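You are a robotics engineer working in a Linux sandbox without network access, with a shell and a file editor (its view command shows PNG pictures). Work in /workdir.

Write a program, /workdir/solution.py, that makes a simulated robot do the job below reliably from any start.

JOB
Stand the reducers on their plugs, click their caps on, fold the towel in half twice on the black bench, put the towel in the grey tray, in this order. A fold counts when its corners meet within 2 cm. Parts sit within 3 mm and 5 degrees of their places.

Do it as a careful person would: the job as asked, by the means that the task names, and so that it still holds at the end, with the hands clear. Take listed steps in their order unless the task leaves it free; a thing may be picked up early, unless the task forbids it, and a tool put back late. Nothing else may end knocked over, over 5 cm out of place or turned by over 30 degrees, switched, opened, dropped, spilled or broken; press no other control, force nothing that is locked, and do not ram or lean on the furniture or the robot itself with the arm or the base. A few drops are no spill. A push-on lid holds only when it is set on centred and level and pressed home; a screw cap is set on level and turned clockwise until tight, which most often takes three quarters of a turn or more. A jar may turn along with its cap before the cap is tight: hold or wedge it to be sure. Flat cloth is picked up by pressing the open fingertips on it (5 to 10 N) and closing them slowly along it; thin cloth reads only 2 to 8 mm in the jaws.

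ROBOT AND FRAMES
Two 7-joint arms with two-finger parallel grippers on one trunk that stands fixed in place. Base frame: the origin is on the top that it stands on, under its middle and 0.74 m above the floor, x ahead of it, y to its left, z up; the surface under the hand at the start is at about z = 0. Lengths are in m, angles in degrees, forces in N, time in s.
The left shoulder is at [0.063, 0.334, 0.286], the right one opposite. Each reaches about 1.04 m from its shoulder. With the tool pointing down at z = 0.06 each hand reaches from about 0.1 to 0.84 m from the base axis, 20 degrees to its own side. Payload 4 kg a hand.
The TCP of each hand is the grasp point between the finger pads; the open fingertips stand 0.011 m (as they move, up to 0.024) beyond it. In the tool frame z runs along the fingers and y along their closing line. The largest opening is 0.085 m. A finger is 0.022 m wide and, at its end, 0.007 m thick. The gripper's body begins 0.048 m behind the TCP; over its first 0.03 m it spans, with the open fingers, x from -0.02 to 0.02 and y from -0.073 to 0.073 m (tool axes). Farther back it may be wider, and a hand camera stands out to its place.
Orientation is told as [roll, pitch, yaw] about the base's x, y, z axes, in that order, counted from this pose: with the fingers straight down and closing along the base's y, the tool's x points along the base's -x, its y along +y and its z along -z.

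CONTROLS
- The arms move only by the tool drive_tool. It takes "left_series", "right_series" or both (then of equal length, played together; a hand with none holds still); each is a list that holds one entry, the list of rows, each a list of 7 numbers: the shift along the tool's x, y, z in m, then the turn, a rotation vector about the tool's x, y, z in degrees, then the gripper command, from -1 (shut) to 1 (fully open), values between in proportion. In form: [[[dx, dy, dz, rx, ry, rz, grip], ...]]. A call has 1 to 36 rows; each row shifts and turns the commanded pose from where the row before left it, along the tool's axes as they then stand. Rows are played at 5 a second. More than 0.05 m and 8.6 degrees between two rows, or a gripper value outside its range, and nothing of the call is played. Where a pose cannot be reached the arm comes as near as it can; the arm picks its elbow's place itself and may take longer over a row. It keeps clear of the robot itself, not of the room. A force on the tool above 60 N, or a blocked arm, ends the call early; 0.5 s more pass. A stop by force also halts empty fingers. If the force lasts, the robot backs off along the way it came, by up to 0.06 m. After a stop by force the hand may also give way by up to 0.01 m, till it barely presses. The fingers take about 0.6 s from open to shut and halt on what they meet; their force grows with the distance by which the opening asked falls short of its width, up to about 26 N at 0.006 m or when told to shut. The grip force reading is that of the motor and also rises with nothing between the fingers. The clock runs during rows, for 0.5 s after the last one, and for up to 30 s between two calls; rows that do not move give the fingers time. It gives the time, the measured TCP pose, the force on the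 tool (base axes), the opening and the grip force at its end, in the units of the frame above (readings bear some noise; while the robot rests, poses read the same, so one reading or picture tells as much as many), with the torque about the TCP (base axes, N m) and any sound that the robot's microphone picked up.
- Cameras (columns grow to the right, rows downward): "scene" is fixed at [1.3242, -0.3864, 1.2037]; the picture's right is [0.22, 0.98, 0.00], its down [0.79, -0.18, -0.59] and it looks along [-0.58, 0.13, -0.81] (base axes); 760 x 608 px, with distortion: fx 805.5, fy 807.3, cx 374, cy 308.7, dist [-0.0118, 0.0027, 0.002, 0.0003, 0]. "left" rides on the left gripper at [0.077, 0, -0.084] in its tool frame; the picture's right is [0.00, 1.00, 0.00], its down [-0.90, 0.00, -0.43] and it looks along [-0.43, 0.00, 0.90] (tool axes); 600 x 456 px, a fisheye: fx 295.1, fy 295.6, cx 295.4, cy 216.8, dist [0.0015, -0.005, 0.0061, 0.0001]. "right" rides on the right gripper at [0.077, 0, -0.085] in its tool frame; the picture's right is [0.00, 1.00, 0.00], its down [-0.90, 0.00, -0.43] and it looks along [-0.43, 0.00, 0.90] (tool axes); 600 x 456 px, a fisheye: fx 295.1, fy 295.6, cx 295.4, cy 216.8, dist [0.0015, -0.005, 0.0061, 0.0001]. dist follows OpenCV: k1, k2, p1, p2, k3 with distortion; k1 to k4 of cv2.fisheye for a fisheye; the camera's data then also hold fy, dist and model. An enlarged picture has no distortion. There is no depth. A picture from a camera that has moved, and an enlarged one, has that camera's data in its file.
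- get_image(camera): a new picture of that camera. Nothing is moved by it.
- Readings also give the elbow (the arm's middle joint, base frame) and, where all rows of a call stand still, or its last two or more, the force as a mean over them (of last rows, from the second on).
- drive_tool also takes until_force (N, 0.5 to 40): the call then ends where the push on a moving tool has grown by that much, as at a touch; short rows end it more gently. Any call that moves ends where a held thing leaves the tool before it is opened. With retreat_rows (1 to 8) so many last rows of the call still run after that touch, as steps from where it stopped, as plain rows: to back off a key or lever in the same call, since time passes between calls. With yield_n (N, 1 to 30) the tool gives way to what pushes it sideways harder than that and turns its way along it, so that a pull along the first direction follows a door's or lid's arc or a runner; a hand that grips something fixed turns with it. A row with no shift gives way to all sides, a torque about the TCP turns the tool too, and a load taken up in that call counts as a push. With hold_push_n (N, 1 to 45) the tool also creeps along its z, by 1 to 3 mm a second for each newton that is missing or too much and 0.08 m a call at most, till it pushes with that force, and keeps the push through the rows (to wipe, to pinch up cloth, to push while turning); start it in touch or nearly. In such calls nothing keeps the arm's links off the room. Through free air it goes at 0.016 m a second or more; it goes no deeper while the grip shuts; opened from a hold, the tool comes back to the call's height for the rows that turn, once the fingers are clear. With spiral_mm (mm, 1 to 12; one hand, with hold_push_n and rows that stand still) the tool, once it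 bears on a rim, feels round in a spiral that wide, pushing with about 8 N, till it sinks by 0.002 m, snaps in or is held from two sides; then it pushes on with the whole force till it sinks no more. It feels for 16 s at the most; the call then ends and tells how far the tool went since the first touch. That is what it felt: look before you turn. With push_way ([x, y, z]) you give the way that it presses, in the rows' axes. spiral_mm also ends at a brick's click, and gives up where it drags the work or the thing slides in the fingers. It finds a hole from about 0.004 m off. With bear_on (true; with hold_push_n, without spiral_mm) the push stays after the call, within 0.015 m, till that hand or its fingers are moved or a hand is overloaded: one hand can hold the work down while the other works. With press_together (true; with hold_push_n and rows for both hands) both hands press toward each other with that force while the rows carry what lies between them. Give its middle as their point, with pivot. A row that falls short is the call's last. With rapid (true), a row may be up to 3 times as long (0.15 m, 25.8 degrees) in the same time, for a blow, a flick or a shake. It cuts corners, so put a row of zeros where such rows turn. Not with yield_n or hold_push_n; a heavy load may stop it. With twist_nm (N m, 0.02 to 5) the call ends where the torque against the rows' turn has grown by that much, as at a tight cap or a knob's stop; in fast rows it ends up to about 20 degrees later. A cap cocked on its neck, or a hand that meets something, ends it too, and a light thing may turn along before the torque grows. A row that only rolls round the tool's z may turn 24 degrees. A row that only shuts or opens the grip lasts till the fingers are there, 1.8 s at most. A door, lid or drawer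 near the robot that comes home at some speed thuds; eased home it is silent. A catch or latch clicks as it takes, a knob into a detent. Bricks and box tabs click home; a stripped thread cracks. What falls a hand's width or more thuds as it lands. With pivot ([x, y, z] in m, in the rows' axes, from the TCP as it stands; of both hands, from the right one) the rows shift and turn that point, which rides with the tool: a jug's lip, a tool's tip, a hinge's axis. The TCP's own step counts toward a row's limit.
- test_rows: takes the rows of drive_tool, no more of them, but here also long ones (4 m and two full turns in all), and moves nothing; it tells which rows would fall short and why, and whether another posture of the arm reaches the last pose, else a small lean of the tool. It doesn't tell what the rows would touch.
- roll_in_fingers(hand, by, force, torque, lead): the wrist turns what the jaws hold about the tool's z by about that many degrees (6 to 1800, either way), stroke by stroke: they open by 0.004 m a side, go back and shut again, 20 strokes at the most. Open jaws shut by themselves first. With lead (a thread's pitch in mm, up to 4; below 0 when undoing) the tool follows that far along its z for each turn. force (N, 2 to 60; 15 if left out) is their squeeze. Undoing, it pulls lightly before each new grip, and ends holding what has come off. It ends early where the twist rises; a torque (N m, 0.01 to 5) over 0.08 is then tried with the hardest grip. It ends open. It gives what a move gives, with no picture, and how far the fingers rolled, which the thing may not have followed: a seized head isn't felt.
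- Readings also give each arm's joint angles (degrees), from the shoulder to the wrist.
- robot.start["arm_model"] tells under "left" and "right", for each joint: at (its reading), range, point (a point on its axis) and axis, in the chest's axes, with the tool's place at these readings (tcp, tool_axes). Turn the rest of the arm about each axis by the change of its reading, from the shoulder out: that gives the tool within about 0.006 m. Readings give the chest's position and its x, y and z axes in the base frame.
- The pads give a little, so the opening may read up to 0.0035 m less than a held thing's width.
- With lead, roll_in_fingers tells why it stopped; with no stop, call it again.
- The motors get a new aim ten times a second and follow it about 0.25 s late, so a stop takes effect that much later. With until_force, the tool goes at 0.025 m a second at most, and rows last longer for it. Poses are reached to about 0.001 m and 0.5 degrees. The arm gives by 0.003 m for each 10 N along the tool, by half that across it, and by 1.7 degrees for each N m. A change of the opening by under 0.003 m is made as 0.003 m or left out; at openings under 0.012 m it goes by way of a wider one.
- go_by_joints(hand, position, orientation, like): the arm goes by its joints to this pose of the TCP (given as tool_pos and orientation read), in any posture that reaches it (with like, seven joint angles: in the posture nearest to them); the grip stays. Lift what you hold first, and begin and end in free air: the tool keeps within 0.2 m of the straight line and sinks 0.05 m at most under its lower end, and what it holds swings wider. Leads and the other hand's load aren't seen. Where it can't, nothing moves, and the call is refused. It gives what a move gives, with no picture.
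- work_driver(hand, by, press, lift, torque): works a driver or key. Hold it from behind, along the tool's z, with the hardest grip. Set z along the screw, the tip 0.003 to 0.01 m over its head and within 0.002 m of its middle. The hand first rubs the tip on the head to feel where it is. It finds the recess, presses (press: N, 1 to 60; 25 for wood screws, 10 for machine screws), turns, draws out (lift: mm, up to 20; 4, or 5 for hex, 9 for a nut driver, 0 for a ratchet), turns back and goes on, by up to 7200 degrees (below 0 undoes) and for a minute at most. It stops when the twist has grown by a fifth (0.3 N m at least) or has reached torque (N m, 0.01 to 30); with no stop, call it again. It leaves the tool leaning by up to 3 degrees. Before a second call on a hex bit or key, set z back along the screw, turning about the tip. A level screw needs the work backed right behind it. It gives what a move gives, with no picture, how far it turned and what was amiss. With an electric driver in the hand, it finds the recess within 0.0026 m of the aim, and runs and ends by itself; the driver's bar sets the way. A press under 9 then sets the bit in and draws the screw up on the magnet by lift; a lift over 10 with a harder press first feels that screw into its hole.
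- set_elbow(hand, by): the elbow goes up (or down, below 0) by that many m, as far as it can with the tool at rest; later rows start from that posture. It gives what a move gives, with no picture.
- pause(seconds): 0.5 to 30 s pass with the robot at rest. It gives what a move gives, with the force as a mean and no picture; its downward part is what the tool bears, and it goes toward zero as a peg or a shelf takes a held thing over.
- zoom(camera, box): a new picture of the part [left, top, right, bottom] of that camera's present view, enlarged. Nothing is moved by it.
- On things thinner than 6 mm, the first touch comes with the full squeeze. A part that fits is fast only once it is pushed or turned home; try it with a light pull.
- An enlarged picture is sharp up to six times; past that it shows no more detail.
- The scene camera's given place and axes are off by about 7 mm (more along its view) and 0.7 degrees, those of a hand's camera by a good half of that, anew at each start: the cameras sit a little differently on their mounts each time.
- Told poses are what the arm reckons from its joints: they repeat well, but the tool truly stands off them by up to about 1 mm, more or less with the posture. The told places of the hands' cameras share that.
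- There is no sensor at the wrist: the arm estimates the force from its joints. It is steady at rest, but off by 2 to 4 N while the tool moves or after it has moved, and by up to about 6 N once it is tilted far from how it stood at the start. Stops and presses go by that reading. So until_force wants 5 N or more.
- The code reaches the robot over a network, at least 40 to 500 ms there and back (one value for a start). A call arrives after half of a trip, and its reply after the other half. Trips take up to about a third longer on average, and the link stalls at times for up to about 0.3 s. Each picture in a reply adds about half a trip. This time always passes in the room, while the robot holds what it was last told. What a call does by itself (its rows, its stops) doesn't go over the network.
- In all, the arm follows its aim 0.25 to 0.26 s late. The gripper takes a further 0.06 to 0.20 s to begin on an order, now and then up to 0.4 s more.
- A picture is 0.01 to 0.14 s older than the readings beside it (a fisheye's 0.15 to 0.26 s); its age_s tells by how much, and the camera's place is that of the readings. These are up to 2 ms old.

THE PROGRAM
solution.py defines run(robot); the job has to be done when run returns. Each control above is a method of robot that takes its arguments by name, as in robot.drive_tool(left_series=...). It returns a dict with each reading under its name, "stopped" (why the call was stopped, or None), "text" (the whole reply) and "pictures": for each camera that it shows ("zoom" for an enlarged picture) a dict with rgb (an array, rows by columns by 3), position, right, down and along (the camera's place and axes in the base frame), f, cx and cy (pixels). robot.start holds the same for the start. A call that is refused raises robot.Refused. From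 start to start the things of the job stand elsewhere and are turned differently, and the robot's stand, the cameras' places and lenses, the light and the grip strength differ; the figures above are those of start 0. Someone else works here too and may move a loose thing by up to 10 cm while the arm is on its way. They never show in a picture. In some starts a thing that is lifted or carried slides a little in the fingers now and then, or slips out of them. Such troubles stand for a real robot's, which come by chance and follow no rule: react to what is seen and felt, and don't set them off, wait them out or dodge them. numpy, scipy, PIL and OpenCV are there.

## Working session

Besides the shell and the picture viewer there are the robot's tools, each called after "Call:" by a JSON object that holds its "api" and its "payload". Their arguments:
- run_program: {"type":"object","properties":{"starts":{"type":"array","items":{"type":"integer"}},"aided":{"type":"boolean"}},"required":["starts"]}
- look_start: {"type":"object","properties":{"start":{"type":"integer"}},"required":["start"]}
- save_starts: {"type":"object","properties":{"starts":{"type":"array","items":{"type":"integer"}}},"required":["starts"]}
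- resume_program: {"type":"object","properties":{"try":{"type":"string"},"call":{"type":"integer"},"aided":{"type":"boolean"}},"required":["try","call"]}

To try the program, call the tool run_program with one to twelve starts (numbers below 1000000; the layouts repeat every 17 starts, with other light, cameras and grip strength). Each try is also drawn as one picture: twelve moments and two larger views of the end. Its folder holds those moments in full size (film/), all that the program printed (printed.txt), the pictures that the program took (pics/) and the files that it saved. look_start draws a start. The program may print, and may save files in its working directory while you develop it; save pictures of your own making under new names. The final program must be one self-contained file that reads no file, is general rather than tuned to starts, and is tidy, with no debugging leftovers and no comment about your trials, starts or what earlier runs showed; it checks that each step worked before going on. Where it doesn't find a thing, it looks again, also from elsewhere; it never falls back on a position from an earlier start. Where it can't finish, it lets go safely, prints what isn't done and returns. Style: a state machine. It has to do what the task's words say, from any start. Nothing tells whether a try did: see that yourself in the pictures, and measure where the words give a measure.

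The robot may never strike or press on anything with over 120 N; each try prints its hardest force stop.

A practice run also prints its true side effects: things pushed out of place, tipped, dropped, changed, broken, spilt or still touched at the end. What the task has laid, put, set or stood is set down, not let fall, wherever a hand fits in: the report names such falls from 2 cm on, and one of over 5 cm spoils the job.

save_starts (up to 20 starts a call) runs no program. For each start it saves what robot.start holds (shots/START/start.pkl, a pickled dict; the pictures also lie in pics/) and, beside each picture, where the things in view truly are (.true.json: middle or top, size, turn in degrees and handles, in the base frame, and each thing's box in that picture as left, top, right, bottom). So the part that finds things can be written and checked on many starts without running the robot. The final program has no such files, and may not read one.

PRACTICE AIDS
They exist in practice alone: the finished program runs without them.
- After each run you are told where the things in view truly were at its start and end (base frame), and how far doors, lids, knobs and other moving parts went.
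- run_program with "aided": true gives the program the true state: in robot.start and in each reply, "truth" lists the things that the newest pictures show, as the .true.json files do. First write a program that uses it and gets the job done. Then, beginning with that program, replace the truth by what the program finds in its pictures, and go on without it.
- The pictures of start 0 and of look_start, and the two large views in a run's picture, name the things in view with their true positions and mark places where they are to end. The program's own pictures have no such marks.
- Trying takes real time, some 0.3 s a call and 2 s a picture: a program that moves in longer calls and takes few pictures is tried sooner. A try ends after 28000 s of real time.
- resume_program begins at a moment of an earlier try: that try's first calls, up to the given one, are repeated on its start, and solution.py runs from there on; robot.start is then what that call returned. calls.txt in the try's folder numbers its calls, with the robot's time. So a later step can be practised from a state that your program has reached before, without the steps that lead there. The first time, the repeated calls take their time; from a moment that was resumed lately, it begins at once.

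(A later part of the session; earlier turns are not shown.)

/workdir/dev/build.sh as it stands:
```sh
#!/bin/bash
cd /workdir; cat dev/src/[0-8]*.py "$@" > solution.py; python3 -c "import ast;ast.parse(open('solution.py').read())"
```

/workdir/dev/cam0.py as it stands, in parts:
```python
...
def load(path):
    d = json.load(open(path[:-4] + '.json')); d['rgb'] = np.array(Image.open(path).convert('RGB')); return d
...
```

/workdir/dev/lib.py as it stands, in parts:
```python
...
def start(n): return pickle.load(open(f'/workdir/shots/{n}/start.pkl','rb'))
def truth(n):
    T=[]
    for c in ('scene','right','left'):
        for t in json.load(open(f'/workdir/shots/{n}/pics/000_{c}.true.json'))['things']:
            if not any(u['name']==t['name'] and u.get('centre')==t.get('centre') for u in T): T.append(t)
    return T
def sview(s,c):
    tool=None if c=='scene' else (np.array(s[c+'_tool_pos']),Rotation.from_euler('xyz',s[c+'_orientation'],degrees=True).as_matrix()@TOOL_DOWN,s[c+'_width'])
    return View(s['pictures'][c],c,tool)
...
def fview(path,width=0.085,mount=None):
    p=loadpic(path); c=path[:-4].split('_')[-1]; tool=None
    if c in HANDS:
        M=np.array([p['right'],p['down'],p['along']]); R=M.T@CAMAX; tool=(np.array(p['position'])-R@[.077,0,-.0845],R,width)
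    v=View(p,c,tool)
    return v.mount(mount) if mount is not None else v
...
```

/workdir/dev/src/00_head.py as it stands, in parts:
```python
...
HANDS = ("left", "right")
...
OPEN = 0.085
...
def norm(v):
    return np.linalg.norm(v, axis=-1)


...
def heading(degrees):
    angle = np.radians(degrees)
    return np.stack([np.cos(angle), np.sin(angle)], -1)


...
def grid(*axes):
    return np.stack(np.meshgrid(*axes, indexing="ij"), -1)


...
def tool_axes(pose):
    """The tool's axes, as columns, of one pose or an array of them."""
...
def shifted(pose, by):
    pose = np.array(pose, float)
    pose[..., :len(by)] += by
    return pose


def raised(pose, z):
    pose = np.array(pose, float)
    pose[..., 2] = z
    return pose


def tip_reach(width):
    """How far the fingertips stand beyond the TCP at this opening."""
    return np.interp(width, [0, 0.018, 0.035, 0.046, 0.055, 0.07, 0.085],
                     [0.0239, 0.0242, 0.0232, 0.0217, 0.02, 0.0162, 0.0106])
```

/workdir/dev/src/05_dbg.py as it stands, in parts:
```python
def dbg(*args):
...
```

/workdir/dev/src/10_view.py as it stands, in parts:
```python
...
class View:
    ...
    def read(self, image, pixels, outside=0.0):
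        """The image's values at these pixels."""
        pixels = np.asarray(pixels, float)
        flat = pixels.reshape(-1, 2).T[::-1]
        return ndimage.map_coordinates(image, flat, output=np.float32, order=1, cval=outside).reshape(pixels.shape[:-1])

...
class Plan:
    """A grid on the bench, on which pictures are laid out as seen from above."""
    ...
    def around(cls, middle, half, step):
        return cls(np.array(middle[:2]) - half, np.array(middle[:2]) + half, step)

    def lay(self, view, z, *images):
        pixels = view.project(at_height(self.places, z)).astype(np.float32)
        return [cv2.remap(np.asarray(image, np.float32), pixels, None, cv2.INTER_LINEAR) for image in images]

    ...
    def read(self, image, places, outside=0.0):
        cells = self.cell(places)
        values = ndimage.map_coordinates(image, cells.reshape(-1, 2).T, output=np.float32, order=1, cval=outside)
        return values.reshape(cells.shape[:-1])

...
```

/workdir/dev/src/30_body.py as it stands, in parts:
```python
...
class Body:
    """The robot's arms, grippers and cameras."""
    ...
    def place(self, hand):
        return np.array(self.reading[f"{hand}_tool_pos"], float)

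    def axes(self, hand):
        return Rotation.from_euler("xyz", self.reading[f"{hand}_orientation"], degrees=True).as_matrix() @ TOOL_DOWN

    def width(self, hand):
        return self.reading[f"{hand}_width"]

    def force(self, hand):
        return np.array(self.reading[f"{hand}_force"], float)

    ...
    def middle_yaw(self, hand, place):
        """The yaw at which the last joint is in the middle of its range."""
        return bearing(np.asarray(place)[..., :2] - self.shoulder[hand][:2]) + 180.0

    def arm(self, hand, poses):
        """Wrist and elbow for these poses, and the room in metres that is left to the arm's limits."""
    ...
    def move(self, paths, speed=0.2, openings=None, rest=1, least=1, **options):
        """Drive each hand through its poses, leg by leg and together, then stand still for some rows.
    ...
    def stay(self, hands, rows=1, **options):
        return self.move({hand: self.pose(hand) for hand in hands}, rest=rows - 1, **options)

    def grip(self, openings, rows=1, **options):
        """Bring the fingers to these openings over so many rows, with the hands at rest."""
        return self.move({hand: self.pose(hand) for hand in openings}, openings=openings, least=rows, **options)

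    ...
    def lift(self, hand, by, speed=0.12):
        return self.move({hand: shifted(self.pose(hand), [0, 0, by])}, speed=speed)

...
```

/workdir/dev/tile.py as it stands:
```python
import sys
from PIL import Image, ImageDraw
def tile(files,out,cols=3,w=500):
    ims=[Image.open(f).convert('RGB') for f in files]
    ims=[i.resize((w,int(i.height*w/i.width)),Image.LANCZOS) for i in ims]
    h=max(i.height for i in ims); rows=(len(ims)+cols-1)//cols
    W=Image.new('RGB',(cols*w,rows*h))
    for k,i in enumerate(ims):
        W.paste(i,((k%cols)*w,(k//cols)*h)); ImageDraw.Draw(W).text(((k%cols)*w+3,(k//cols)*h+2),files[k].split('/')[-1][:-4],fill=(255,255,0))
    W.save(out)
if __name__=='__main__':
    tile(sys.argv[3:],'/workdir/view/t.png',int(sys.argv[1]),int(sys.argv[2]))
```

View /workdir/view/t.png

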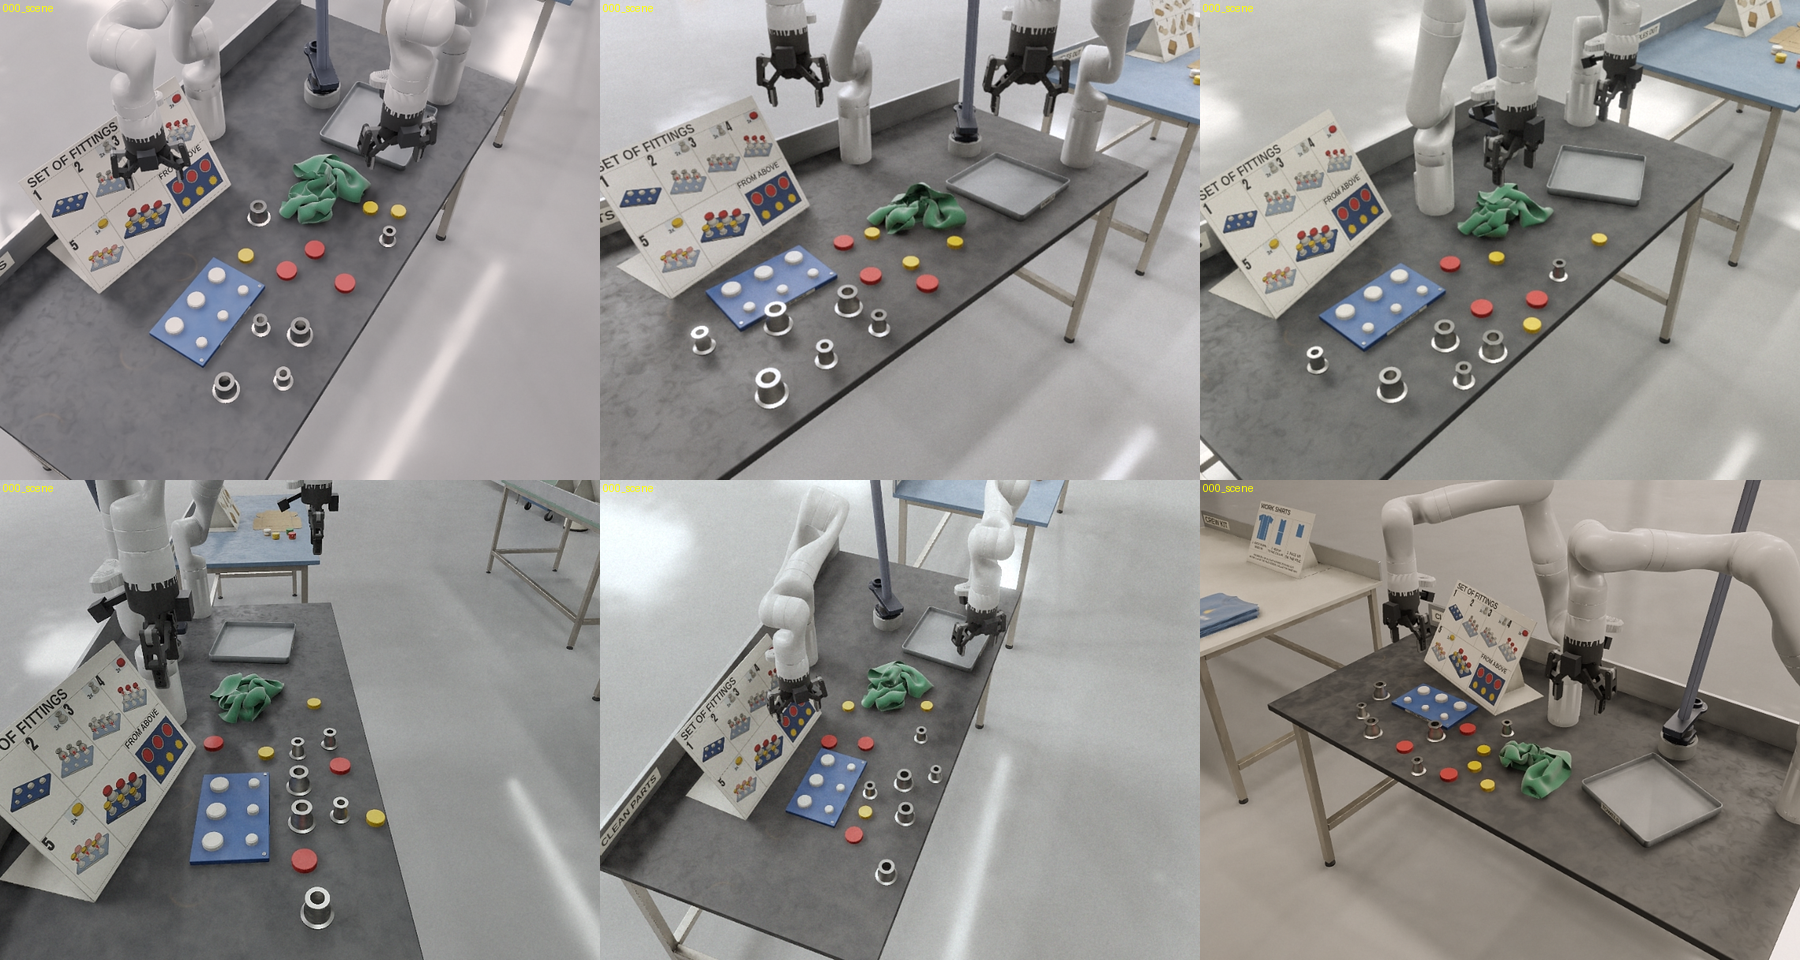

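```bash
cd /workdir; python3 - <<'E'
import pickle,json
s=pickle.load(open('shots/1/start.pkl','rb'))
print(s.keys())
def tolist(o):
    import numpy as np
    if isinstance(o,dict): return {k:tolist(v) for k,v in o.items()}
    if isinstance(o,np.ndarray): return o.tolist()
    return o
open('dev/hx.py','w').write('''

ARM_MODEL = %r
import time as _time
_T0 = _time.time()

def dev_body(robot):
    robot.start.setdefault("arm_model", ARM_MODEL)
    robot.start.setdefault("chest position", %r)
    body = Body(robot)
    for h in HANDS:
        w = body.width(h)
        body.opening[h] = OPEN if w > 0.08 else 0.0 if w < 0.015 else w
    return body

def say(body, what, hands=HANDS):
    r = body.reading
    dbg('%%.1f (%%d)' %% (r['time'], _time.time() - _T0), what, *[x for h in hands for x in (h[0], body.pose(h), 'F', body.force(h).round(1), 'w%%.1f' %% (body.width(h) * 1e3))], (r['stopped'] or '')[:70], r.get('heard') or '')

def towel(body, cam='scene'):
    r = body.robot.get_image(camera=cam)
    t = [x for x in r.get('truth', []) if x['name'] == 'towel']
    if not t: return None
    t = t[0]
    c = np.array(t['own_corners'])
    dbg('  towel', c, 'sides', norm(c - np.roll(c, -1, 0)), 'diag', norm(c[:2] - c[2:]), {k: v for k, v in t.items() if k not in ('name', 'own_corners', 'corners', 'box')})
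    return c
''' % (tolist(s['arm_model']), list(s['chest position'])))
E
cat > dev/e1.py <<'E'

def pinch(body, hand, xy, yaw, opening=0.055):
    pose = np.r_[xy, 0.09, yaw, 0, 0]
    body.move({hand: [raised(body.pose(hand), 0.2), raised(pose, 0.2), pose, raised(pose, tip_reach(opening) + 0.01)]}, openings={hand: opening})
    towel(body, hand)
    body.stay([hand], 2, hold_push_n=8); say(body, 'pressed', [hand]); dbg(body.reading['text'][:400])
    body.grip({hand: 0.0}, rows=6, hold_push_n=8); say(body, 'shut', [hand]); dbg(body.reading['text'][:400])
    body.lift(hand, 0.02); say(body, 'lifted', [hand])
    towel(body, hand)

def run(robot):
    body = dev_body(robot)
    body.move({'right': raised(body.pose('right'), 0.25)})
    c = towel(body)
    pinch(body, 'right', c[0, :2] + 0.025 * heading(135), 225)
    c = towel(body)
    pinch(body, 'left', c[3, :2] + 0.025 * heading(-90), 180)
    mid = np.array([0.40, -0.12]); d = heading(112)
    def both(shift, z, gap, **k):
        m = mid + shift * heading(22)
        body.move({'left': np.r_[m + d * gap / 2, z, 180, 0, 0], 'right': np.r_[m - d * gap / 2, z, 225, 0, 0]}, **k)
        say(body, 'both')
    both(0, 0.36, 0.2, speed=0.15); towel(body)
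    for gap in (0.23, 0.25):
        both(0, 0.36, gap, speed=0.05); towel(body)
    both(0.12, 0.34, 0.25)
    both(-0.14, 0.04, 0.25, speed=0.15); towel(body)
    body.grip({h: 0.05 for h in HANDS}, rows=2)
    both(-0.14, 0.25, 0.3); towel(body); towel(body, 'right')
E
dev/build.sh dev/hx.py dev/e1.py
```

```text
dict_keys(['stopped', 'text', 'time', 'left_tool_pos', 'left_orientation', 'left_force', 'left_wrist_torque', 'left_width', 'left_grip_force', 'left_joint angles', 'left_elbow', 'right_tool_pos', 'right_orientation', 'right_force', 'right_wrist_torque', 'right_width', 'right_grip_force', 'right_joint angles', 'right_elbow', 'chest position', 'chest axes', 'pictures', 'arm_model'])
```

Call:
{"api": "resume_program", "payload": {"try": "008_start1", "call": 263, "aided": true}}

```text
start 1: the program ran to its end; ended at 406 s after 28 calls; force stops 0; side effects: none; picture: runs/009_start1/film.png
truly, at the start (base frame, m): large reducer middle [0.919, -0.383, 0.023], turned 167.0 degrees; large reducer middle [0.763, -0.408, 0.023], turned -86.0 degrees; large reducer middle [0.711, -0.279, 0.023], turned 152.0 degrees; small reducer middle [0.845, -0.304, 0.02], turned -171.0 degrees; small reducer middle [0.821, -0.53, 0.02], turned 50.0 degrees; small reducer middle [0.766, -0.215, 0.02], turned -1.0 degrees; red dust cap middle [0.618, -0.243, 0.006], turned 142.0 degrees; red dust cap middle [0.638, -0.123, 0.006], turned -48.0 degrees; red dust cap middle [0.502, -0.314, 0.006], turned -46.0 degrees; yellow dust cap middle [0.463, -0.251, 0.006], turned -55.0 degrees; yellow dust cap middle [0.492, -0.057, 0.006], turned 88.0 degrees; yellow dust cap middle [0.571, -0.158, 0.006], turned 57.0 degrees; towel middle [0.381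, -0.154, 0.027], its own corners [[0.456, -0.217, 0.001], [0.369, -0.261, 0.001], [0.374, -0.218, 0.033], [0.412, -0.032, 0.001]], 22% lying open; black bench top [0.376, -0.26, 0.0], turned 135.0 degrees; towel tray top [0.229, 0.1, 0.004], turned 139.0 degrees; fittings leaflet middle [0.471, -0.613, 0.133], turned 149.0 degrees
truly, at the end (base frame, m): large reducer middle [0.682, -0.521, 0.035], turned 127.0 degrees; large reducer middle [0.629, -0.467, 0.035], turned -85.0 degrees; large reducer middle [0.576, -0.414, 0.035], turned 139.0 degrees; small reducer middle [0.68, -0.416, 0.032], turned -173.0 degrees; small reducer middle [0.733, -0.469, 0.032], turned 76.0 degrees; small reducer middle [0.626, -0.363, 0.032], turned 2.0 degrees; red dust cap middle [0.629, -0.467, 0.054], turned 147.0 degrees; red dust cap middle [0.682, -0.521, 0.054], turned -58.0 degrees; red dust cap middle [0.576, -0.414, 0.054], turned -14.0 degrees; yellow dust cap middle [0.626, -0.363, 0.049], turned -54.0 degrees; yellow dust cap middle [0.733, -0.469, 0.049], turned 90.0 degrees; yellow dust cap middle [0.68, -0.417, 0.05], turned 70.0 degrees; towel middle [0.292, -0.19, 0.014], its own corners [[0.406, -0.335, 0.012], [0.305, -0.36, 0.001], [0.323, -0.141, 0.012], [0.258, -0.015, 0.005]], 32% lying open; black bench top [0.376, -0.26, 0.0], turned 135.0 degrees; towel tray top [0.229, 0.1, 0.004], turned 138.0 degrees; grey tray middle [0.229, 0.1, 0.013], turned 138.0 degrees
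```

```bash
cd /workdir; cat runs/009_start1/dbg.txt; ls runs/009_start1/pics | grep png | tail -14
```

```text
  towel [[0.456 -0.217 0.001] [0.369 -0.261 0.001] [0.374 -0.218 0.033] [0.412 -0.032 0.001]] sides [0.097 0.054 0.193 0.190] diag [0.088 0.233] {'centre': [0.381, -0.154, 0.027], 'top_z': 0.094, 'lies_open': 0.22}
  towel [[0.458 -0.223 0.005] [0.370 -0.262 0.001] [0.377 -0.214 0.025] [0.412 -0.032 0.001]] sides [0.096 0.054 0.187 0.197] diag [0.084 0.234] {'centre': [0.382, -0.154, 0.023], 'top_z': 0.093, 'lies_open': 0.23}
373.9 (273) pressed r [0.439 -0.199 0.027 225.0 0.100 0.100] F [0.800 1.6 5.5] w55.5  
time: 373.9
left_tool_pos: [0.3606, 0.3603, 0.3308]
left_orientation: [0.2, -0.1, 150.0]
left_force: [-0.5, 0.9, 0.1]
left_mean force: [-0.48, 0.95, 0.1]
left_wrist_torque: [-0.11, -0.06, -0.08]
left_width: 0.0853
left_grip_force: 0.0
left_joint angles: [6.5, -0.9, 12.4, 103.0, 0.1, 78.1, 35.9]
left_elbow: [0.0549, 0.336, 0.7069]
right_tool_pos: [0.4388, -0.1985, 0.0267]
right_orientation: [-0.1, 
377.2 (280) shut r [0.439 -0.198 0.030 225.3 0.000 0.200] F [0.100 0.900 7.5] w6.7  
time: 377.2
left_tool_pos: [0.3605, 0.3603, 0.3309]
left_orientation: [0.2, -0.1, 150.0]
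left_force: [-0.5, 0.9, 0.1]
left_mean force: [-0.47, 0.95, 0.06]
left_wrist_torque: [-0.13, -0.06, -0.07]
left_width: 0.0853
left_grip_force: 0.0
left_joint angles: [6.5, -0.9, 12.4, 103.0, 0.1, 78.1, 35.9]
left_elbow: [0.0549, 0.336, 0.7069]
right_tool_pos: [0.4387, -0.1984, 0.0305]
right_orientation: [-0.2,
378.7 (283) lifted r [0.438 -0.199 0.047 225.2 0.100 0.100] F [-0.400 0.100 0.100] w4.0  
  towel [[0.434 -0.218 0.023] [0.376 -0.267 0.001] [0.367 -0.212 0.030] [0.396 -0.038 0.001]] sides [0.079 0.063 0.179 0.185] diag [0.068 0.230] {'centre': [0.386, -0.152, 0.023], 'top_z': 0.071, 'lies_open': 0.25}
  towel [[0.434 -0.218 0.023] [0.376 -0.267 0.001] [0.367 -0.212 0.030] [0.396 -0.038 0.001]] sides [0.079 0.063 0.179 0.185] diag [0.068 0.230] {'centre': [0.386, -0.152, 0.023], 'top_z': 0.071, 'lies_open': 0.25}
  towel [[0.434 -0.218 0.023] [0.376 -0.267 0.001] [0.364 -0.211 0.025] [0.393 -0.043 0.001]] sides [0.079 0.062 0.172 0.181] diag [0.070 0.225] {'centre': [0.386, -0.15, 0.02], 'top_z': 0.053, 'lies_open': 0.25}
384.9 (302) pressed l [0.396 -0.063 0.026 180.0 0.000 0.100] F [-0.500 0.300 1.6] w54.8  
time: 384.9
left_tool_pos: [0.3963, -0.0633, 0.0262]
left_orientation: [-0.1, 0.0, -180.0]
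left_force: [-0.5, 0.3, 1.6]
left_mean force: [-0.49, 0.12, 1.31]
left_wrist_torque: [-0.09, -0.08, 0.05]
left_width: 0.0548
left_grip_force: 0.0
left_joint angles: [51.0, 47.3, 2.8, 91.2, -3.1, 41.6, -46.9]
left_elbow: [0.259, 0.093, 0.5711]
right_tool_pos: [0.438, -0.1985, 0.047]
right_orientation: [-0.1, 
388.2 (312) shut l [0.398 -0.065 0.027 179.9 0.400 -0.300] F [0.000 -0.800 7.7] w10.5  
time: 388.2
left_tool_pos: [0.3975, -0.0649, 0.0266]
left_orientation: [0.3, 0.4, 179.9]
left_force: [0.0, -0.8, 7.7]
left_mean force: [-1.26, 0.4, 8.32]
left_wrist_torque: [-0.09, -0.05, -0.04]
left_width: 0.0105
left_grip_force: 25.5
left_joint angles: [51.1, 47.2, 2.8, 91.5, -3.0, 40.9, -46.8]
left_elbow: [0.258, 0.093, 0.5722]
right_tool_pos: [0.438, -0.1986, 0.047]
right_orientation: [-0.1, 0
389.7 (316) lifted l [0.397 -0.063 0.041 179.9 0.200 -0.100] F [-1.9 0.000 -1.0] w4.5  
  towel [[0.434 -0.218 0.023] [0.375 -0.267 0.001] [0.365 -0.205 0.028] [0.405 -0.062 0.001]] sides [0.080 0.068 0.151 0.160] diag [0.070 0.207] {'centre': [0.388, -0.147, 0.02], 'top_z': 0.053, 'lies_open': 0.24}
392.8 (327) both l [0.363 -0.029 0.360 179.9 -0.100 0.100] F [-0.500 -0.100 -0.400] w4.5 r [0.438 -0.212 0.361 224.8 0.300 -0.100] F [-1.4 0.400 1.1] w4.0  
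  towel [[0.432 -0.231 0.338] [0.426 -0.282 0.284] [0.369 -0.135 0.211] [0.383 -0.008 0.307]] sides [0.075 0.174 0.160 0.230] diag [0.171 0.278] {'centre': [0.391, -0.134, 0.298], 'top_z': 0.365, 'lies_open': 0.22}
394.2 (332) both l [0.357 -0.013 0.360 180.4 -0.100 0.100] F [-0.100 -0.900 0.900] w4.5 r [0.443 -0.227 0.359 224.9 -0.400 -0.100] F [-1.4 0.200 2.3] w4.0  
  towel [[0.438 -0.246 0.336] [0.431 -0.293 0.282] [0.374 -0.131 0.238] [0.383 0.023 0.313]] sides [0.072 0.177 0.172 0.276] diag [0.164 0.321] {'centre': [0.391, -0.142, 0.301], 'top_z': 0.363, 'lies_open': 0.29}
395.5 (336) both l [0.354 -0.005 0.360 179.9 0.100 -0.300] F [0.800 -3.4 -0.200] w4.5 r [0.447 -0.234 0.359 225.0 0.100 0.600] F [-1.2 5.2 1.0] w4.0  
  towel [[0.441 -0.253 0.335] [0.435 -0.295 0.279] [0.381 -0.127 0.239] [0.382 0.027 0.311]] sides [0.070 0.181 0.170 0.287] diag [0.169 0.328] {'centre': [0.395, -0.141, 0.3], 'top_z': 0.363, 'lies_open': 0.29}
397.2 (342) both l [0.463 0.040 0.341 179.8 0.100 -0.400] F [1.0 -5.0 0.800] w4.5 r [0.557 -0.190 0.340 225.3 0.200 0.000] F [-2.6 5.4 2.6] w4.0  
400.8 (353) both l [0.228 -0.058 0.051 180.1 0.600 -0.700] F [6.1 -4.3 20.3] w4.5 r [0.318 -0.291 0.041 224.8 0.000 0.000] F [-1.6 5.9 0.000] w4.0  
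  towel [[0.312 -0.309 0.016] [0.317 -0.347 0.001] [0.323 -0.140 0.014] [0.260 -0.016 0.007]] sides [0.041 0.207 0.139 0.298] diag [0.169 0.336] {'centre': [0.29, -0.186, 0.016], 'top_z': 0.048, 'lies_open': 0.24}
405.5 (364) both l [0.211 -0.031 0.239 180.1 -0.500 1.000] F [-1.6 0.100 -0.800] w50.5 r [0.326 -0.312 0.250 225.1 -0.100 -0.500] F [1.0 2.1 1.4] w50.0  
  towel [[0.406 -0.335 0.012] [0.305 -0.360 0.001] [0.323 -0.141 0.012] [0.258 -0.015 0.005]] sides [0.105 0.220 0.142 0.353] diag [0.211 0.348] {'centre': [0.292, -0.19, 0.014], 'top_z': 0.058, 'lies_open': 0.32}
  towel [[0.406 -0.335 0.012] [0.305 -0.360 0.001] [0.323 -0.141 0.012] [0.258 -0.015 0.005]] sides [0.105 0.220 0.142 0.353] diag [0.211 0.348] {'centre': [0.292, -0.19, 0.014], 'top_z': 0.058, 'lies_open': 0.32}
302_right.png
304_scene.png
306_right.png
310_right.png
311_scene.png
313_left.png
317_left.png
319_scene.png
321_scene.png
323_scene.png
326_scene.png
329_scene.png
330_right.png
```

```bash
cd /workdir; python3 dev/tile.py 3 640 runs/009_start1/pics/{306_right,310_right,313_left,317_left,319_scene,323_scene,326_scene,329_scene,330_right}.png
```

```text
(no output)
```

View /workdir/view/t.png

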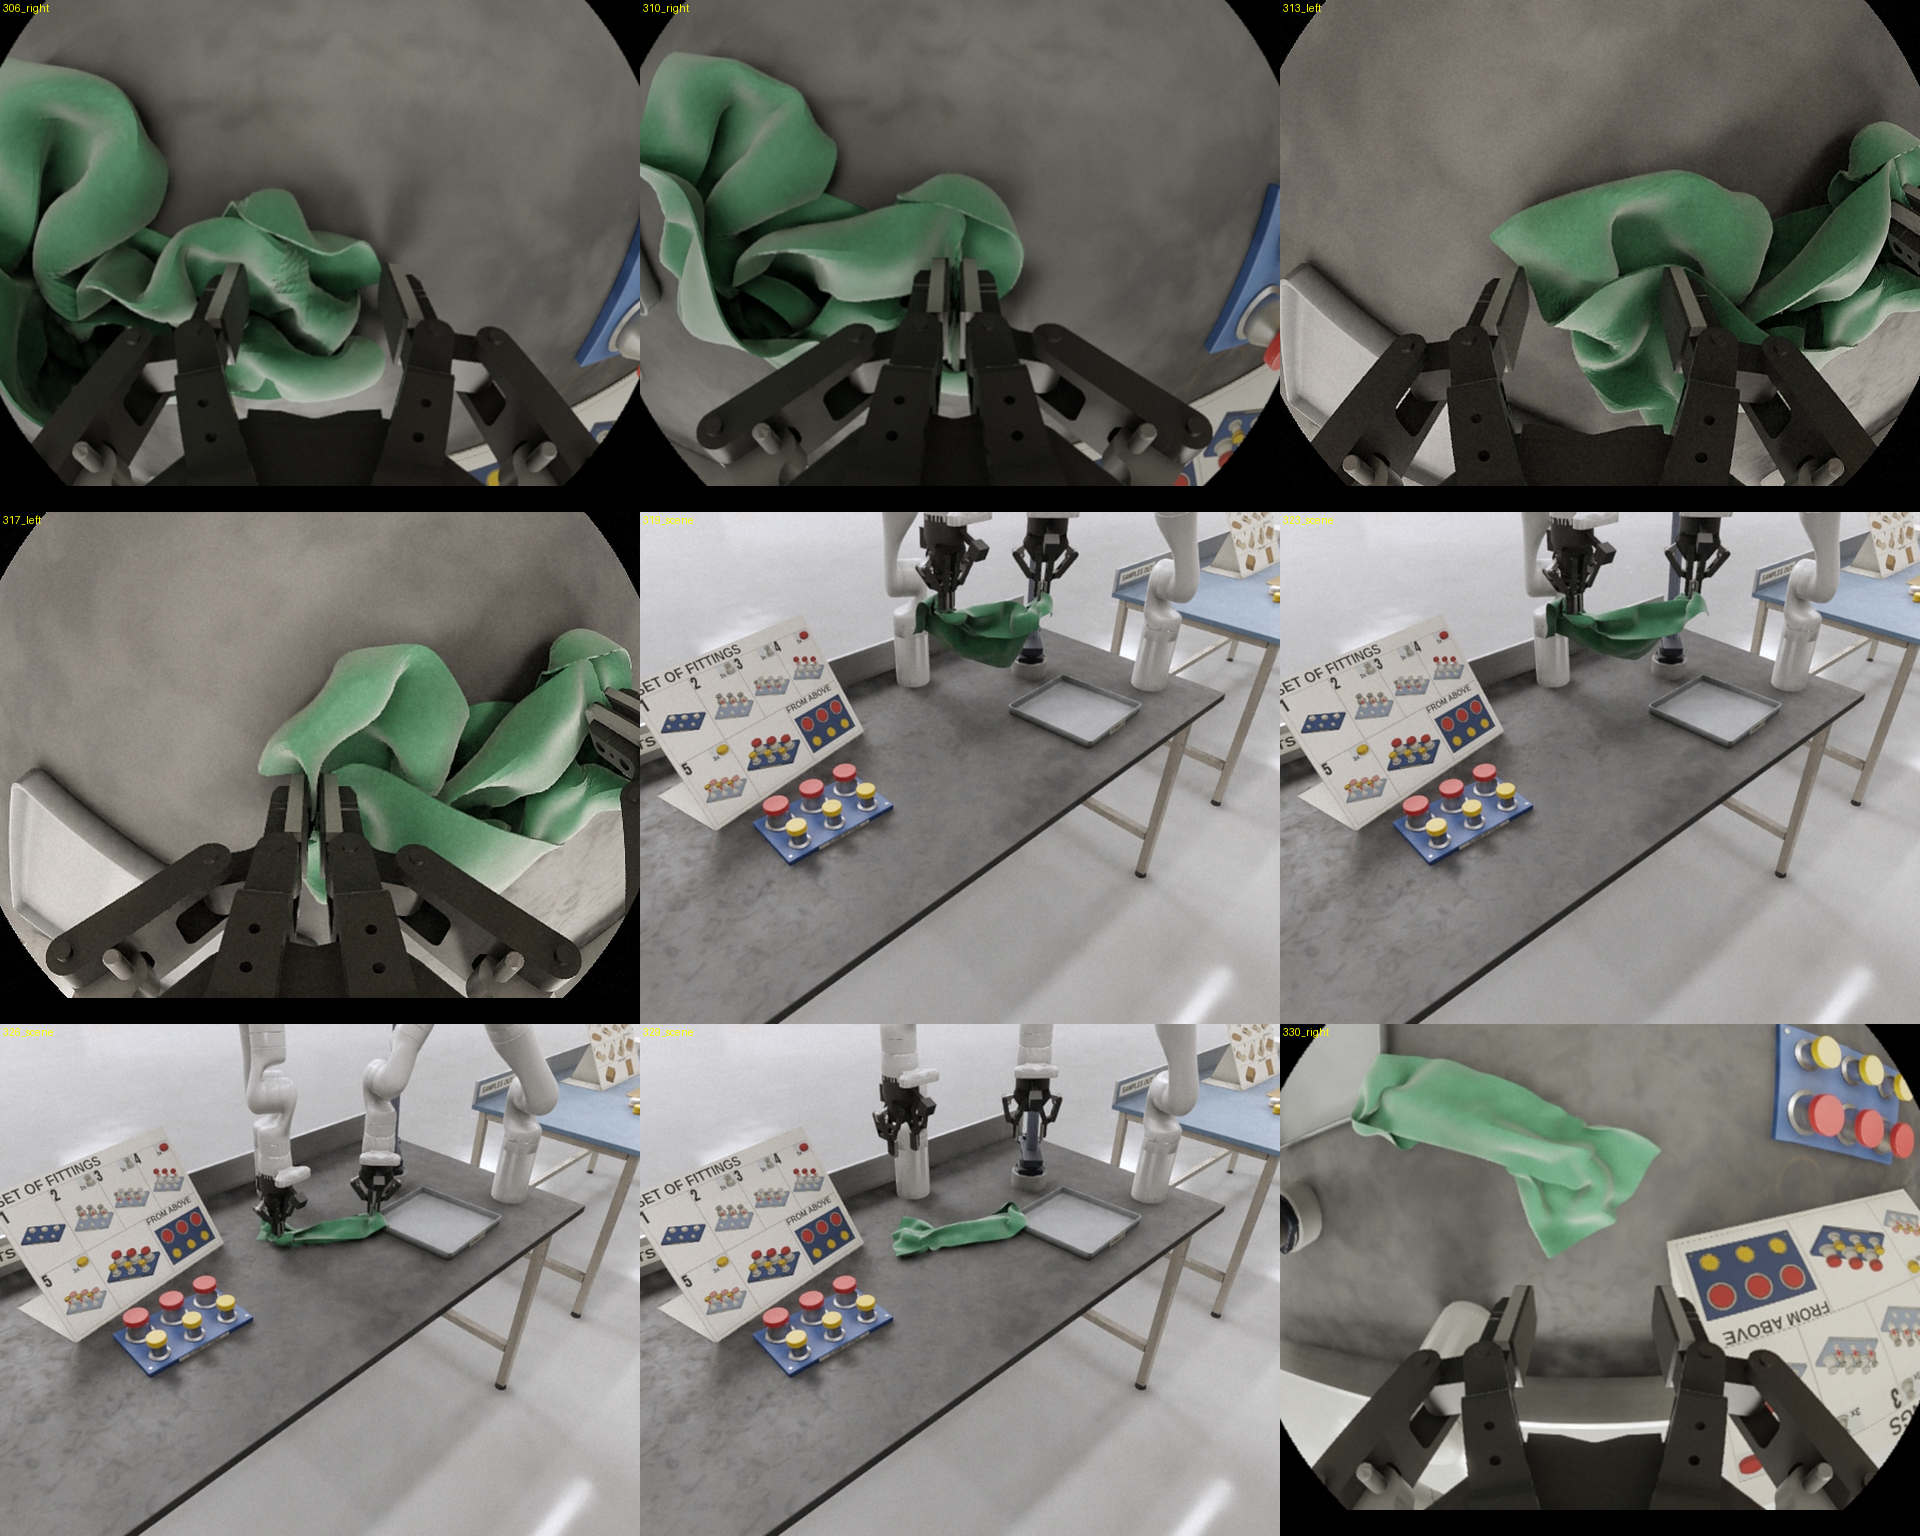

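```bash
cd /workdir; cat > /tmp/a.py <<'E'
exec(open('dev/lib.py').read())
v=fview('runs/009_start1/pics/330_right.png',0.05)
pl=Plan((0,-0.6),(0.7,0.3),0.001)
g=pl.lay(v,0.01,v.colours['green'])[0]
print((g>0.1).sum()*1e-6, (g>0.1).sum()*1e-6/0.32)
for n in range(17):
    t=[x for x in truth(n) if x['name']=='towel'][0]; c=np.array(t['own_corners'])
    s=start(n); v=sview(s,'scene'); pl=Plan.around(t['centre'],0.2,0.001); g=pl.lay(v,0.02,v.colours['green'])[0]
    print(n,np.round(norm(c-np.roll(c,-1,0)),3),np.round(norm(c[:2]-c[2:]),3),c[:,2],t['lies_open'],t['top_z'],round((g>0.1).sum()*1e-6/t['lies_open'],3), [x['size'] for x in truth(n) if 'tray' in x['name']][:1])
E
python3 /tmp/a.py
```

```text
0.034638999999999996 0.10824687499999999
0 [0.09  0.103 0.133 0.188] [0.144 0.206] [0.01  0.001 0.023 0.001] 0.27 0.054 0.11 [[0.239, 0.239]]
1 [0.097 0.054 0.193 0.19 ] [0.088 0.233] [0.001 0.001 0.033 0.001] 0.22 0.094 0.147 [[0.239, 0.239]]
2 [0.081 0.101 0.129 0.206] [0.112 0.22 ] [0.004 0.001 0.032 0.001] 0.25 0.059 0.122 [[0.239, 0.239]]
3 [0.098 0.067 0.15  0.188] [0.097 0.196] [0.005 0.001 0.043 0.001] 0.23 0.068 0.113 [[0.239, 0.239]]
4 [0.099 0.112 0.144 0.206] [0.081 0.236] [0.008 0.001 0.039 0.004] 0.23 0.081 0.106 [[0.239, 0.239]]
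5 [0.093 0.094 0.129 0.181] [0.137 0.193] [0.008 0.001 0.039 0.002] 0.27 0.053 0.109 [[0.239, 0.239]]
6 [0.091 0.103 0.133 0.188] [0.144 0.206] [0.01  0.001 0.023 0.001] 0.27 0.054 0.11 [[0.239, 0.239]]
7 [0.093 0.075 0.165 0.195] [0.113 0.221] [0.008 0.001 0.035 0.001] 0.24 0.058 0.115 [[0.239, 0.239]]
8 [0.09  0.103 0.133 0.188] [0.143 0.206] [0.01  0.001 0.023 0.001] 0.27 0.054 0.111 [[0.239, 0.239]]
9 [0.09  0.085 0.156 0.199] [0.131 0.216] [0.006 0.001 0.03  0.001] 0.28 0.069 0.117 [[0.239, 0.239]]
10 [0.09  0.051 0.156 0.193] [0.117 0.192] [0.001 0.001 0.019 0.001] 0.25 0.076 0.124 [[0.239, 0.239]]
11 [0.083 0.087 0.141 0.202] [0.128 0.21 ] [0.001 0.001 0.025 0.001] 0.26 0.074 0.105 [[0.239, 0.239]]
12 [0.09  0.103 0.133 0.188] [0.143 0.206] [0.01  0.001 0.023 0.001] 0.27 0.054 0.111 [[0.239, 0.239]]
13 [0.093 0.047 0.175 0.199] [0.091 0.205] [0.006 0.001 0.034 0.001] 0.24 0.062 0.107 [[0.239, 0.239]]
14 [0.095 0.094 0.151 0.201] [0.13  0.221] [0.009 0.001 0.037 0.001] 0.26 0.059 0.109 [[0.239, 0.239]]
15 [0.083 0.056 0.187 0.196] [0.083 0.221] [0.009 0.001 0.042 0.001] 0.21 0.088 0.136 [[0.239, 0.239]]
16 [0.087 0.065 0.154 0.191] [0.067 0.207] [0.002 0.001 0.025 0.001] 0.24 0.087 0.11 [[0.239, 0.239]]
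```

```bash
cd /workdir; cat >> dev/hx.py <<'E'

def uv(u, v): return u * heading(135) + v * heading(45)

def easy(body, hand, xyz, yaw=None):
    """Least-lean pose that the arm reaches at this place."""
    mid = body.middle_yaw(hand, xyz)
    yaws = [mid] if yaw is None else [y for y in yaw + 180 * np.arange(-3, 4) if abs(y - mid) < 140]
    o = grid(yaws, np.arange(-60., 61, 5)).reshape(-1, 2)
    poses = np.c_[np.tile(xyz, (len(o), 1)), o, np.zeros(len(o))]
    room = body.arm(hand, poses)[2]
    return poses[(np.abs(o[:, 1]) + 3000 * np.maximum(0.012 - room, 0) + np.abs(o[:, 0] - mid) / 100).argmin()]

def pinch(body, hand, xy, yaw, opening=0.04, over=0.12, pics=False):
    pose = easy(body, hand, np.r_[xy, 0.03], yaw)
    pose[:3] = np.r_[xy, 0.011 * np.sin(np.radians(abs(pose[4])))] - tool_axes(pose)[:, 2] * tip_reach(opening)
    body.move({hand: [raised(body.pose(hand), max(over, body.place(hand)[2])), raised(pose, over), shifted(pose, [0, 0, 0.008])]}, openings={hand: opening})
    if pics: towel(body, hand)
    down = [float(v) for v in -body.axes(hand)[2]]
    body.stay([hand], 2, hold_push_n=8, push_way=down); say(body, 'pressed', [hand])
    body.grip({hand: 0.0}, rows=5, hold_push_n=8, push_way=down); say(body, 'shut', [hand])
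    body.lift(hand, 0.025); say(body, 'lifted', [hand])
    if pics: towel(body, hand)

PARK = {'left': np.array([0.36, 0.36, 0.33, 150, 0, 0]), 'right': np.array([0.5, -0.45, 0.36, 170, 0, 0])}
def park(body, hand):
    body.move({hand: [raised(body.pose(hand), max(0.2, body.place(hand)[2])), PARK[hand]]}, speed=0.24)
def top(body, hand, xy=None):
    p = easy(body, hand, np.r_[uv(-0.42, 0.16) if xy is None else xy, 0.3])
    p[:2] -= 0.02 * heading(p[3] + 180)
    body.move({hand: [raised(body.pose(hand), max(0.15, body.place(hand)[2])), p]}, speed=0.24, openings={hand: OPEN})
    return towel(body, hand)
E
cat > dev/e2.py <<'E'

def lay(body, hand, a, b, z0):
    yaw = body.pose(hand)[3]
    body.move({hand: easy(body, hand, np.r_[a, z0])}, speed=0.15, rest=3)
    towel(body)
    body.move({hand: [easy(body, hand, np.r_[(a + b) / 2, 0.4 * z0]), easy(body, hand, np.r_[b, 0.04])]}, speed=0.15); say(body, 'laid', [hand])
    body.grip({hand: 0.05}, rows=1)

def run(robot):
    body = dev_body(robot)
    c = top(body, 'right', [0.38, -0.154])
    pinch(body, 'right', [0.41, -0.06], 180)
    body.move({'right': easy(body, 'right', np.r_[uv(-0.42, 0.25), 0.5])}, speed=0.2, rest=3); say(body, 'up', ['right'])
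    towel(body)
    lay(body, 'right', uv(-0.42, 0.36), uv(-0.42, -0.02), 0.42)
    c = top(body, 'right')
    park(body, 'right')
    k = (c[:, :2] @ heading(45)).argmax()
    pinch(body, 'left', c[k, :2] - 0.015 * heading(45), 135, pics=True)
    body.move({'left': easy(body, 'left', np.r_[uv(-0.42, 0.25), 0.53])}, speed=0.2, rest=3); say(body, 'up', ['left'])
    towel(body); towel(body, 'right')
    lay(body, 'left', uv(-0.42, -0.02), uv(-0.42, 0.38), 0.48)
    c = top(body, 'left')
E
dev/build.sh dev/hx.py dev/e2.py
```

```text
(no output)
```

Call:
{"api": "resume_program", "payload": {"try": "008_start1", "call": 263, "aided": true}}

```text
start 1: the program ran to its end; ended at 431 s after 30 calls; force stops 0; side effects: none; picture: runs/010_start1/film.png
truly, at the start (base frame, m): large reducer middle [0.919, -0.383, 0.023], turned 167.0 degrees; large reducer middle [0.763, -0.408, 0.023], turned -86.0 degrees; large reducer middle [0.711, -0.279, 0.023], turned 152.0 degrees; small reducer middle [0.845, -0.304, 0.02], turned -171.0 degrees; small reducer middle [0.821, -0.53, 0.02], turned 50.0 degrees; small reducer middle [0.766, -0.215, 0.02], turned -1.0 degrees; red dust cap middle [0.618, -0.243, 0.006], turned 142.0 degrees; red dust cap middle [0.638, -0.123, 0.006], turned -48.0 degrees; red dust cap middle [0.502, -0.314, 0.006], turned -46.0 degrees; yellow dust cap middle [0.463, -0.251, 0.006], turned -55.0 degrees; yellow dust cap middle [0.492, -0.057, 0.006], turned 88.0 degrees; yellow dust cap middle [0.571, -0.158, 0.006], turned 57.0 degrees; towel middle [0.381, -0.154, 0.027], its own corners [[0.456, -0.217, 0.001], [0.369, -0.261, 0.001], [0.374, -0.218, 0.033], [0.412, -0.032, 0.001]], 22% lying open;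 black bench top [0.376, -0.26, 0.0], turned 135.0 degrees; towel tray top [0.229, 0.1, 0.004], turned 139.0 degrees; fittings leaflet middle [0.471, -0.613, 0.133], turned 149.0 degrees
truly, at the end (base frame, m): large reducer middle [0.682, -0.521, 0.035], turned 127.0 degrees; large reducer middle [0.629, -0.467, 0.035], turned -85.0 degrees; large reducer middle [0.576, -0.414, 0.035], turned 139.0 degrees; small reducer middle [0.68, -0.416, 0.032], turned -173.0 degrees; small reducer middle [0.733, -0.469, 0.032], turned 76.0 degrees; small reducer middle [0.626, -0.363, 0.032], turned 2.0 degrees; red dust cap middle [0.629, -0.467, 0.054], turned 147.0 degrees; red dust cap middle [0.682, -0.521, 0.054], turned -58.0 degrees; red dust cap middle [0.576, -0.414, 0.054], turned -14.0 degrees; yellow dust cap middle [0.626, -0.363, 0.049], turned -54.0 degrees; yellow dust cap middle [0.733, -0.469, 0.049], turned 90.0 degrees; yellow dust cap middle [0.68, -0.417, 0.05], turned 70.0 degrees; towel middle [0.437, -0.124, 0.012], its own corners [[0.501, -0.238, 0.001], [0.517, -0.031, 0.001], [0.387, -0.187, 0.001], [0.304, -0.282, 0.007]], 50% lying open; black bench top [0.376, -0.26, 0.0], turned 135.0 degrees; towel tray top [0.229, 0.1, 0.004], turned 139.0 degrees; fittings leaflet middle [0.471, -0.613, 0.133], turned 149.0 degrees
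```

```bash
cd /workdir; R=$(ls -d runs/* | tail -1); cat $R/dbg.txt; python3 dev/tile.py 4 480 $(ls $R/pics/*.png | awk -F/ '{split($4,a,"_"); if (a[1]>302) print}')
```

```text
  towel [[0.456 -0.217 0.001] [0.369 -0.261 0.001] [0.374 -0.218 0.033] [0.412 -0.032 0.001]] sides [0.097 0.054 0.193 0.190] diag [0.088 0.233] {'centre': [0.381, -0.154, 0.027], 'top_z': 0.094, 'lies_open': 0.22}
374.6 (7) pressed r [0.410 -0.060 0.027 180.2 0.100 -0.100] F [2.1 0.200 2.3] w40.5  
382.4 (23) shut r [0.411 -0.059 0.026 180.0 0.000 0.300] F [-0.500 1.6 8.1] w8.0  
384.1 (26) lifted r [0.410 -0.060 0.048 180.0 -0.200 0.200] F [-0.300 0.200 0.200] w2.7  
387.7 (33) up r [0.473 -0.119 0.501 207.6 10.0 -0.495] F [0.700 0.300 1.3] w2.7  
  towel [[0.498 -0.062 0.168] [0.454 -0.097 0.076] [0.485 -0.104 0.309] [0.483 -0.080 0.470]] sides [0.108 0.235 0.163 0.303] diag [0.148 0.395] {'centre': [0.487, -0.114, 0.304], 'top_z': 0.507, 'lies_open': 0.12}
  towel [[0.561 0.013 0.085] [0.528 -0.057 0.001] [0.563 -0.036 0.227] [0.554 -0.005 0.387]] sides [0.114 0.230 0.163 0.303] diag [0.150 0.390] {'centre': [0.564, -0.042, 0.222], 'top_z': 0.424, 'lies_open': 0.12}
394.7 (48) laid r [0.283 -0.311 0.039 185.9 -9.8 0.099] F [0.500 0.300 0.700] w2.7  
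  towel [[0.492 -0.092 0.006] [0.494 -0.075 0.001] [0.383 -0.225 0.004] [0.304 -0.243 0.028]] sides [0.018 0.187 0.085 0.242] diag [0.172 0.255] {'centre': [0.389, -0.204, 0.01], 'top_z': 0.045, 'lies_open': 0.42}
  towel [[0.492 -0.092 0.004] [0.493 -0.075 0.001] [0.383 -0.225 0.004] [0.304 -0.243 0.028]] sides [0.017 0.186 0.085 0.242] diag [0.172 0.254] {'centre': [0.389, -0.204, 0.009], 'top_z': 0.045, 'lies_open': 0.42}
406.7 (60) pressed l [0.484 -0.086 0.025 135.1 0.100 0.100] F [0.000 -0.300 1.7] w40.5  
414.1 (73) shut l [0.485 -0.086 0.026 135.1 0.400 0.100] F [1.1 0.500 7.2] w6.7  
415.3 (75) lifted l [0.484 -0.086 0.046 135.1 -0.000 -0.200] F [-1.0 -0.200 0.900] w2.0  
  towel [[0.494 -0.096 0.037] [0.480 -0.092 0.001] [0.392 -0.216 0.001] [0.318 -0.236 0.024]] sides [0.039 0.152 0.080 0.225] diag [0.162 0.218] {'centre': [0.397, -0.196, 0.011], 'top_z': 0.047, 'lies_open': 0.39}
419.2 (82) up l [0.472 -0.121 0.529 132.2 30.1 0.363] F [-0.600 0.100 0.900] w2.0  
  towel [[0.452 -0.164 0.311] [0.494 -0.108 0.454] [0.503 -0.094 0.187] [0.502 -0.136 0.104]] sides [0.159 0.268 0.093 0.215] diag [0.151 0.351] {'centre': [0.481, -0.13, 0.325], 'top_z': 0.523, 'lies_open': 0.15}
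  towel [[0.459 -0.156 0.309] [0.494 -0.109 0.454] [0.489 -0.087 0.184] [0.503 -0.138 0.103]] sides [0.156 0.271 0.097 0.211] diag [0.146 0.352] {'centre': [0.48, -0.13, 0.325], 'top_z': 0.523, 'lies_open': 0.15}
  towel [[0.284 -0.322 0.265] [0.325 -0.290 0.409] [0.345 -0.285 0.143] [0.307 -0.333 0.059]] sides [0.153 0.267 0.104 0.208] diag [0.141 0.353] {'centre': [0.306, -0.307, 0.281], 'top_z': 0.479, 'lies_open': 0.13}
427.2 (99) laid l [0.567 -0.029 0.040 144.3 -0.000 0.200] F [-0.500 0.100 0.500] w2.0  
  towel [[0.501 -0.238 0.001] [0.517 -0.031 0.001] [0.387 -0.187 0.001] [0.304 -0.282 0.007]] sides [0.208 0.203 0.126 0.202] diag [0.125 0.329] {'centre': [0.437, -0.124, 0.012], 'top_z': 0.046, 'lies_open': 0.5}
```

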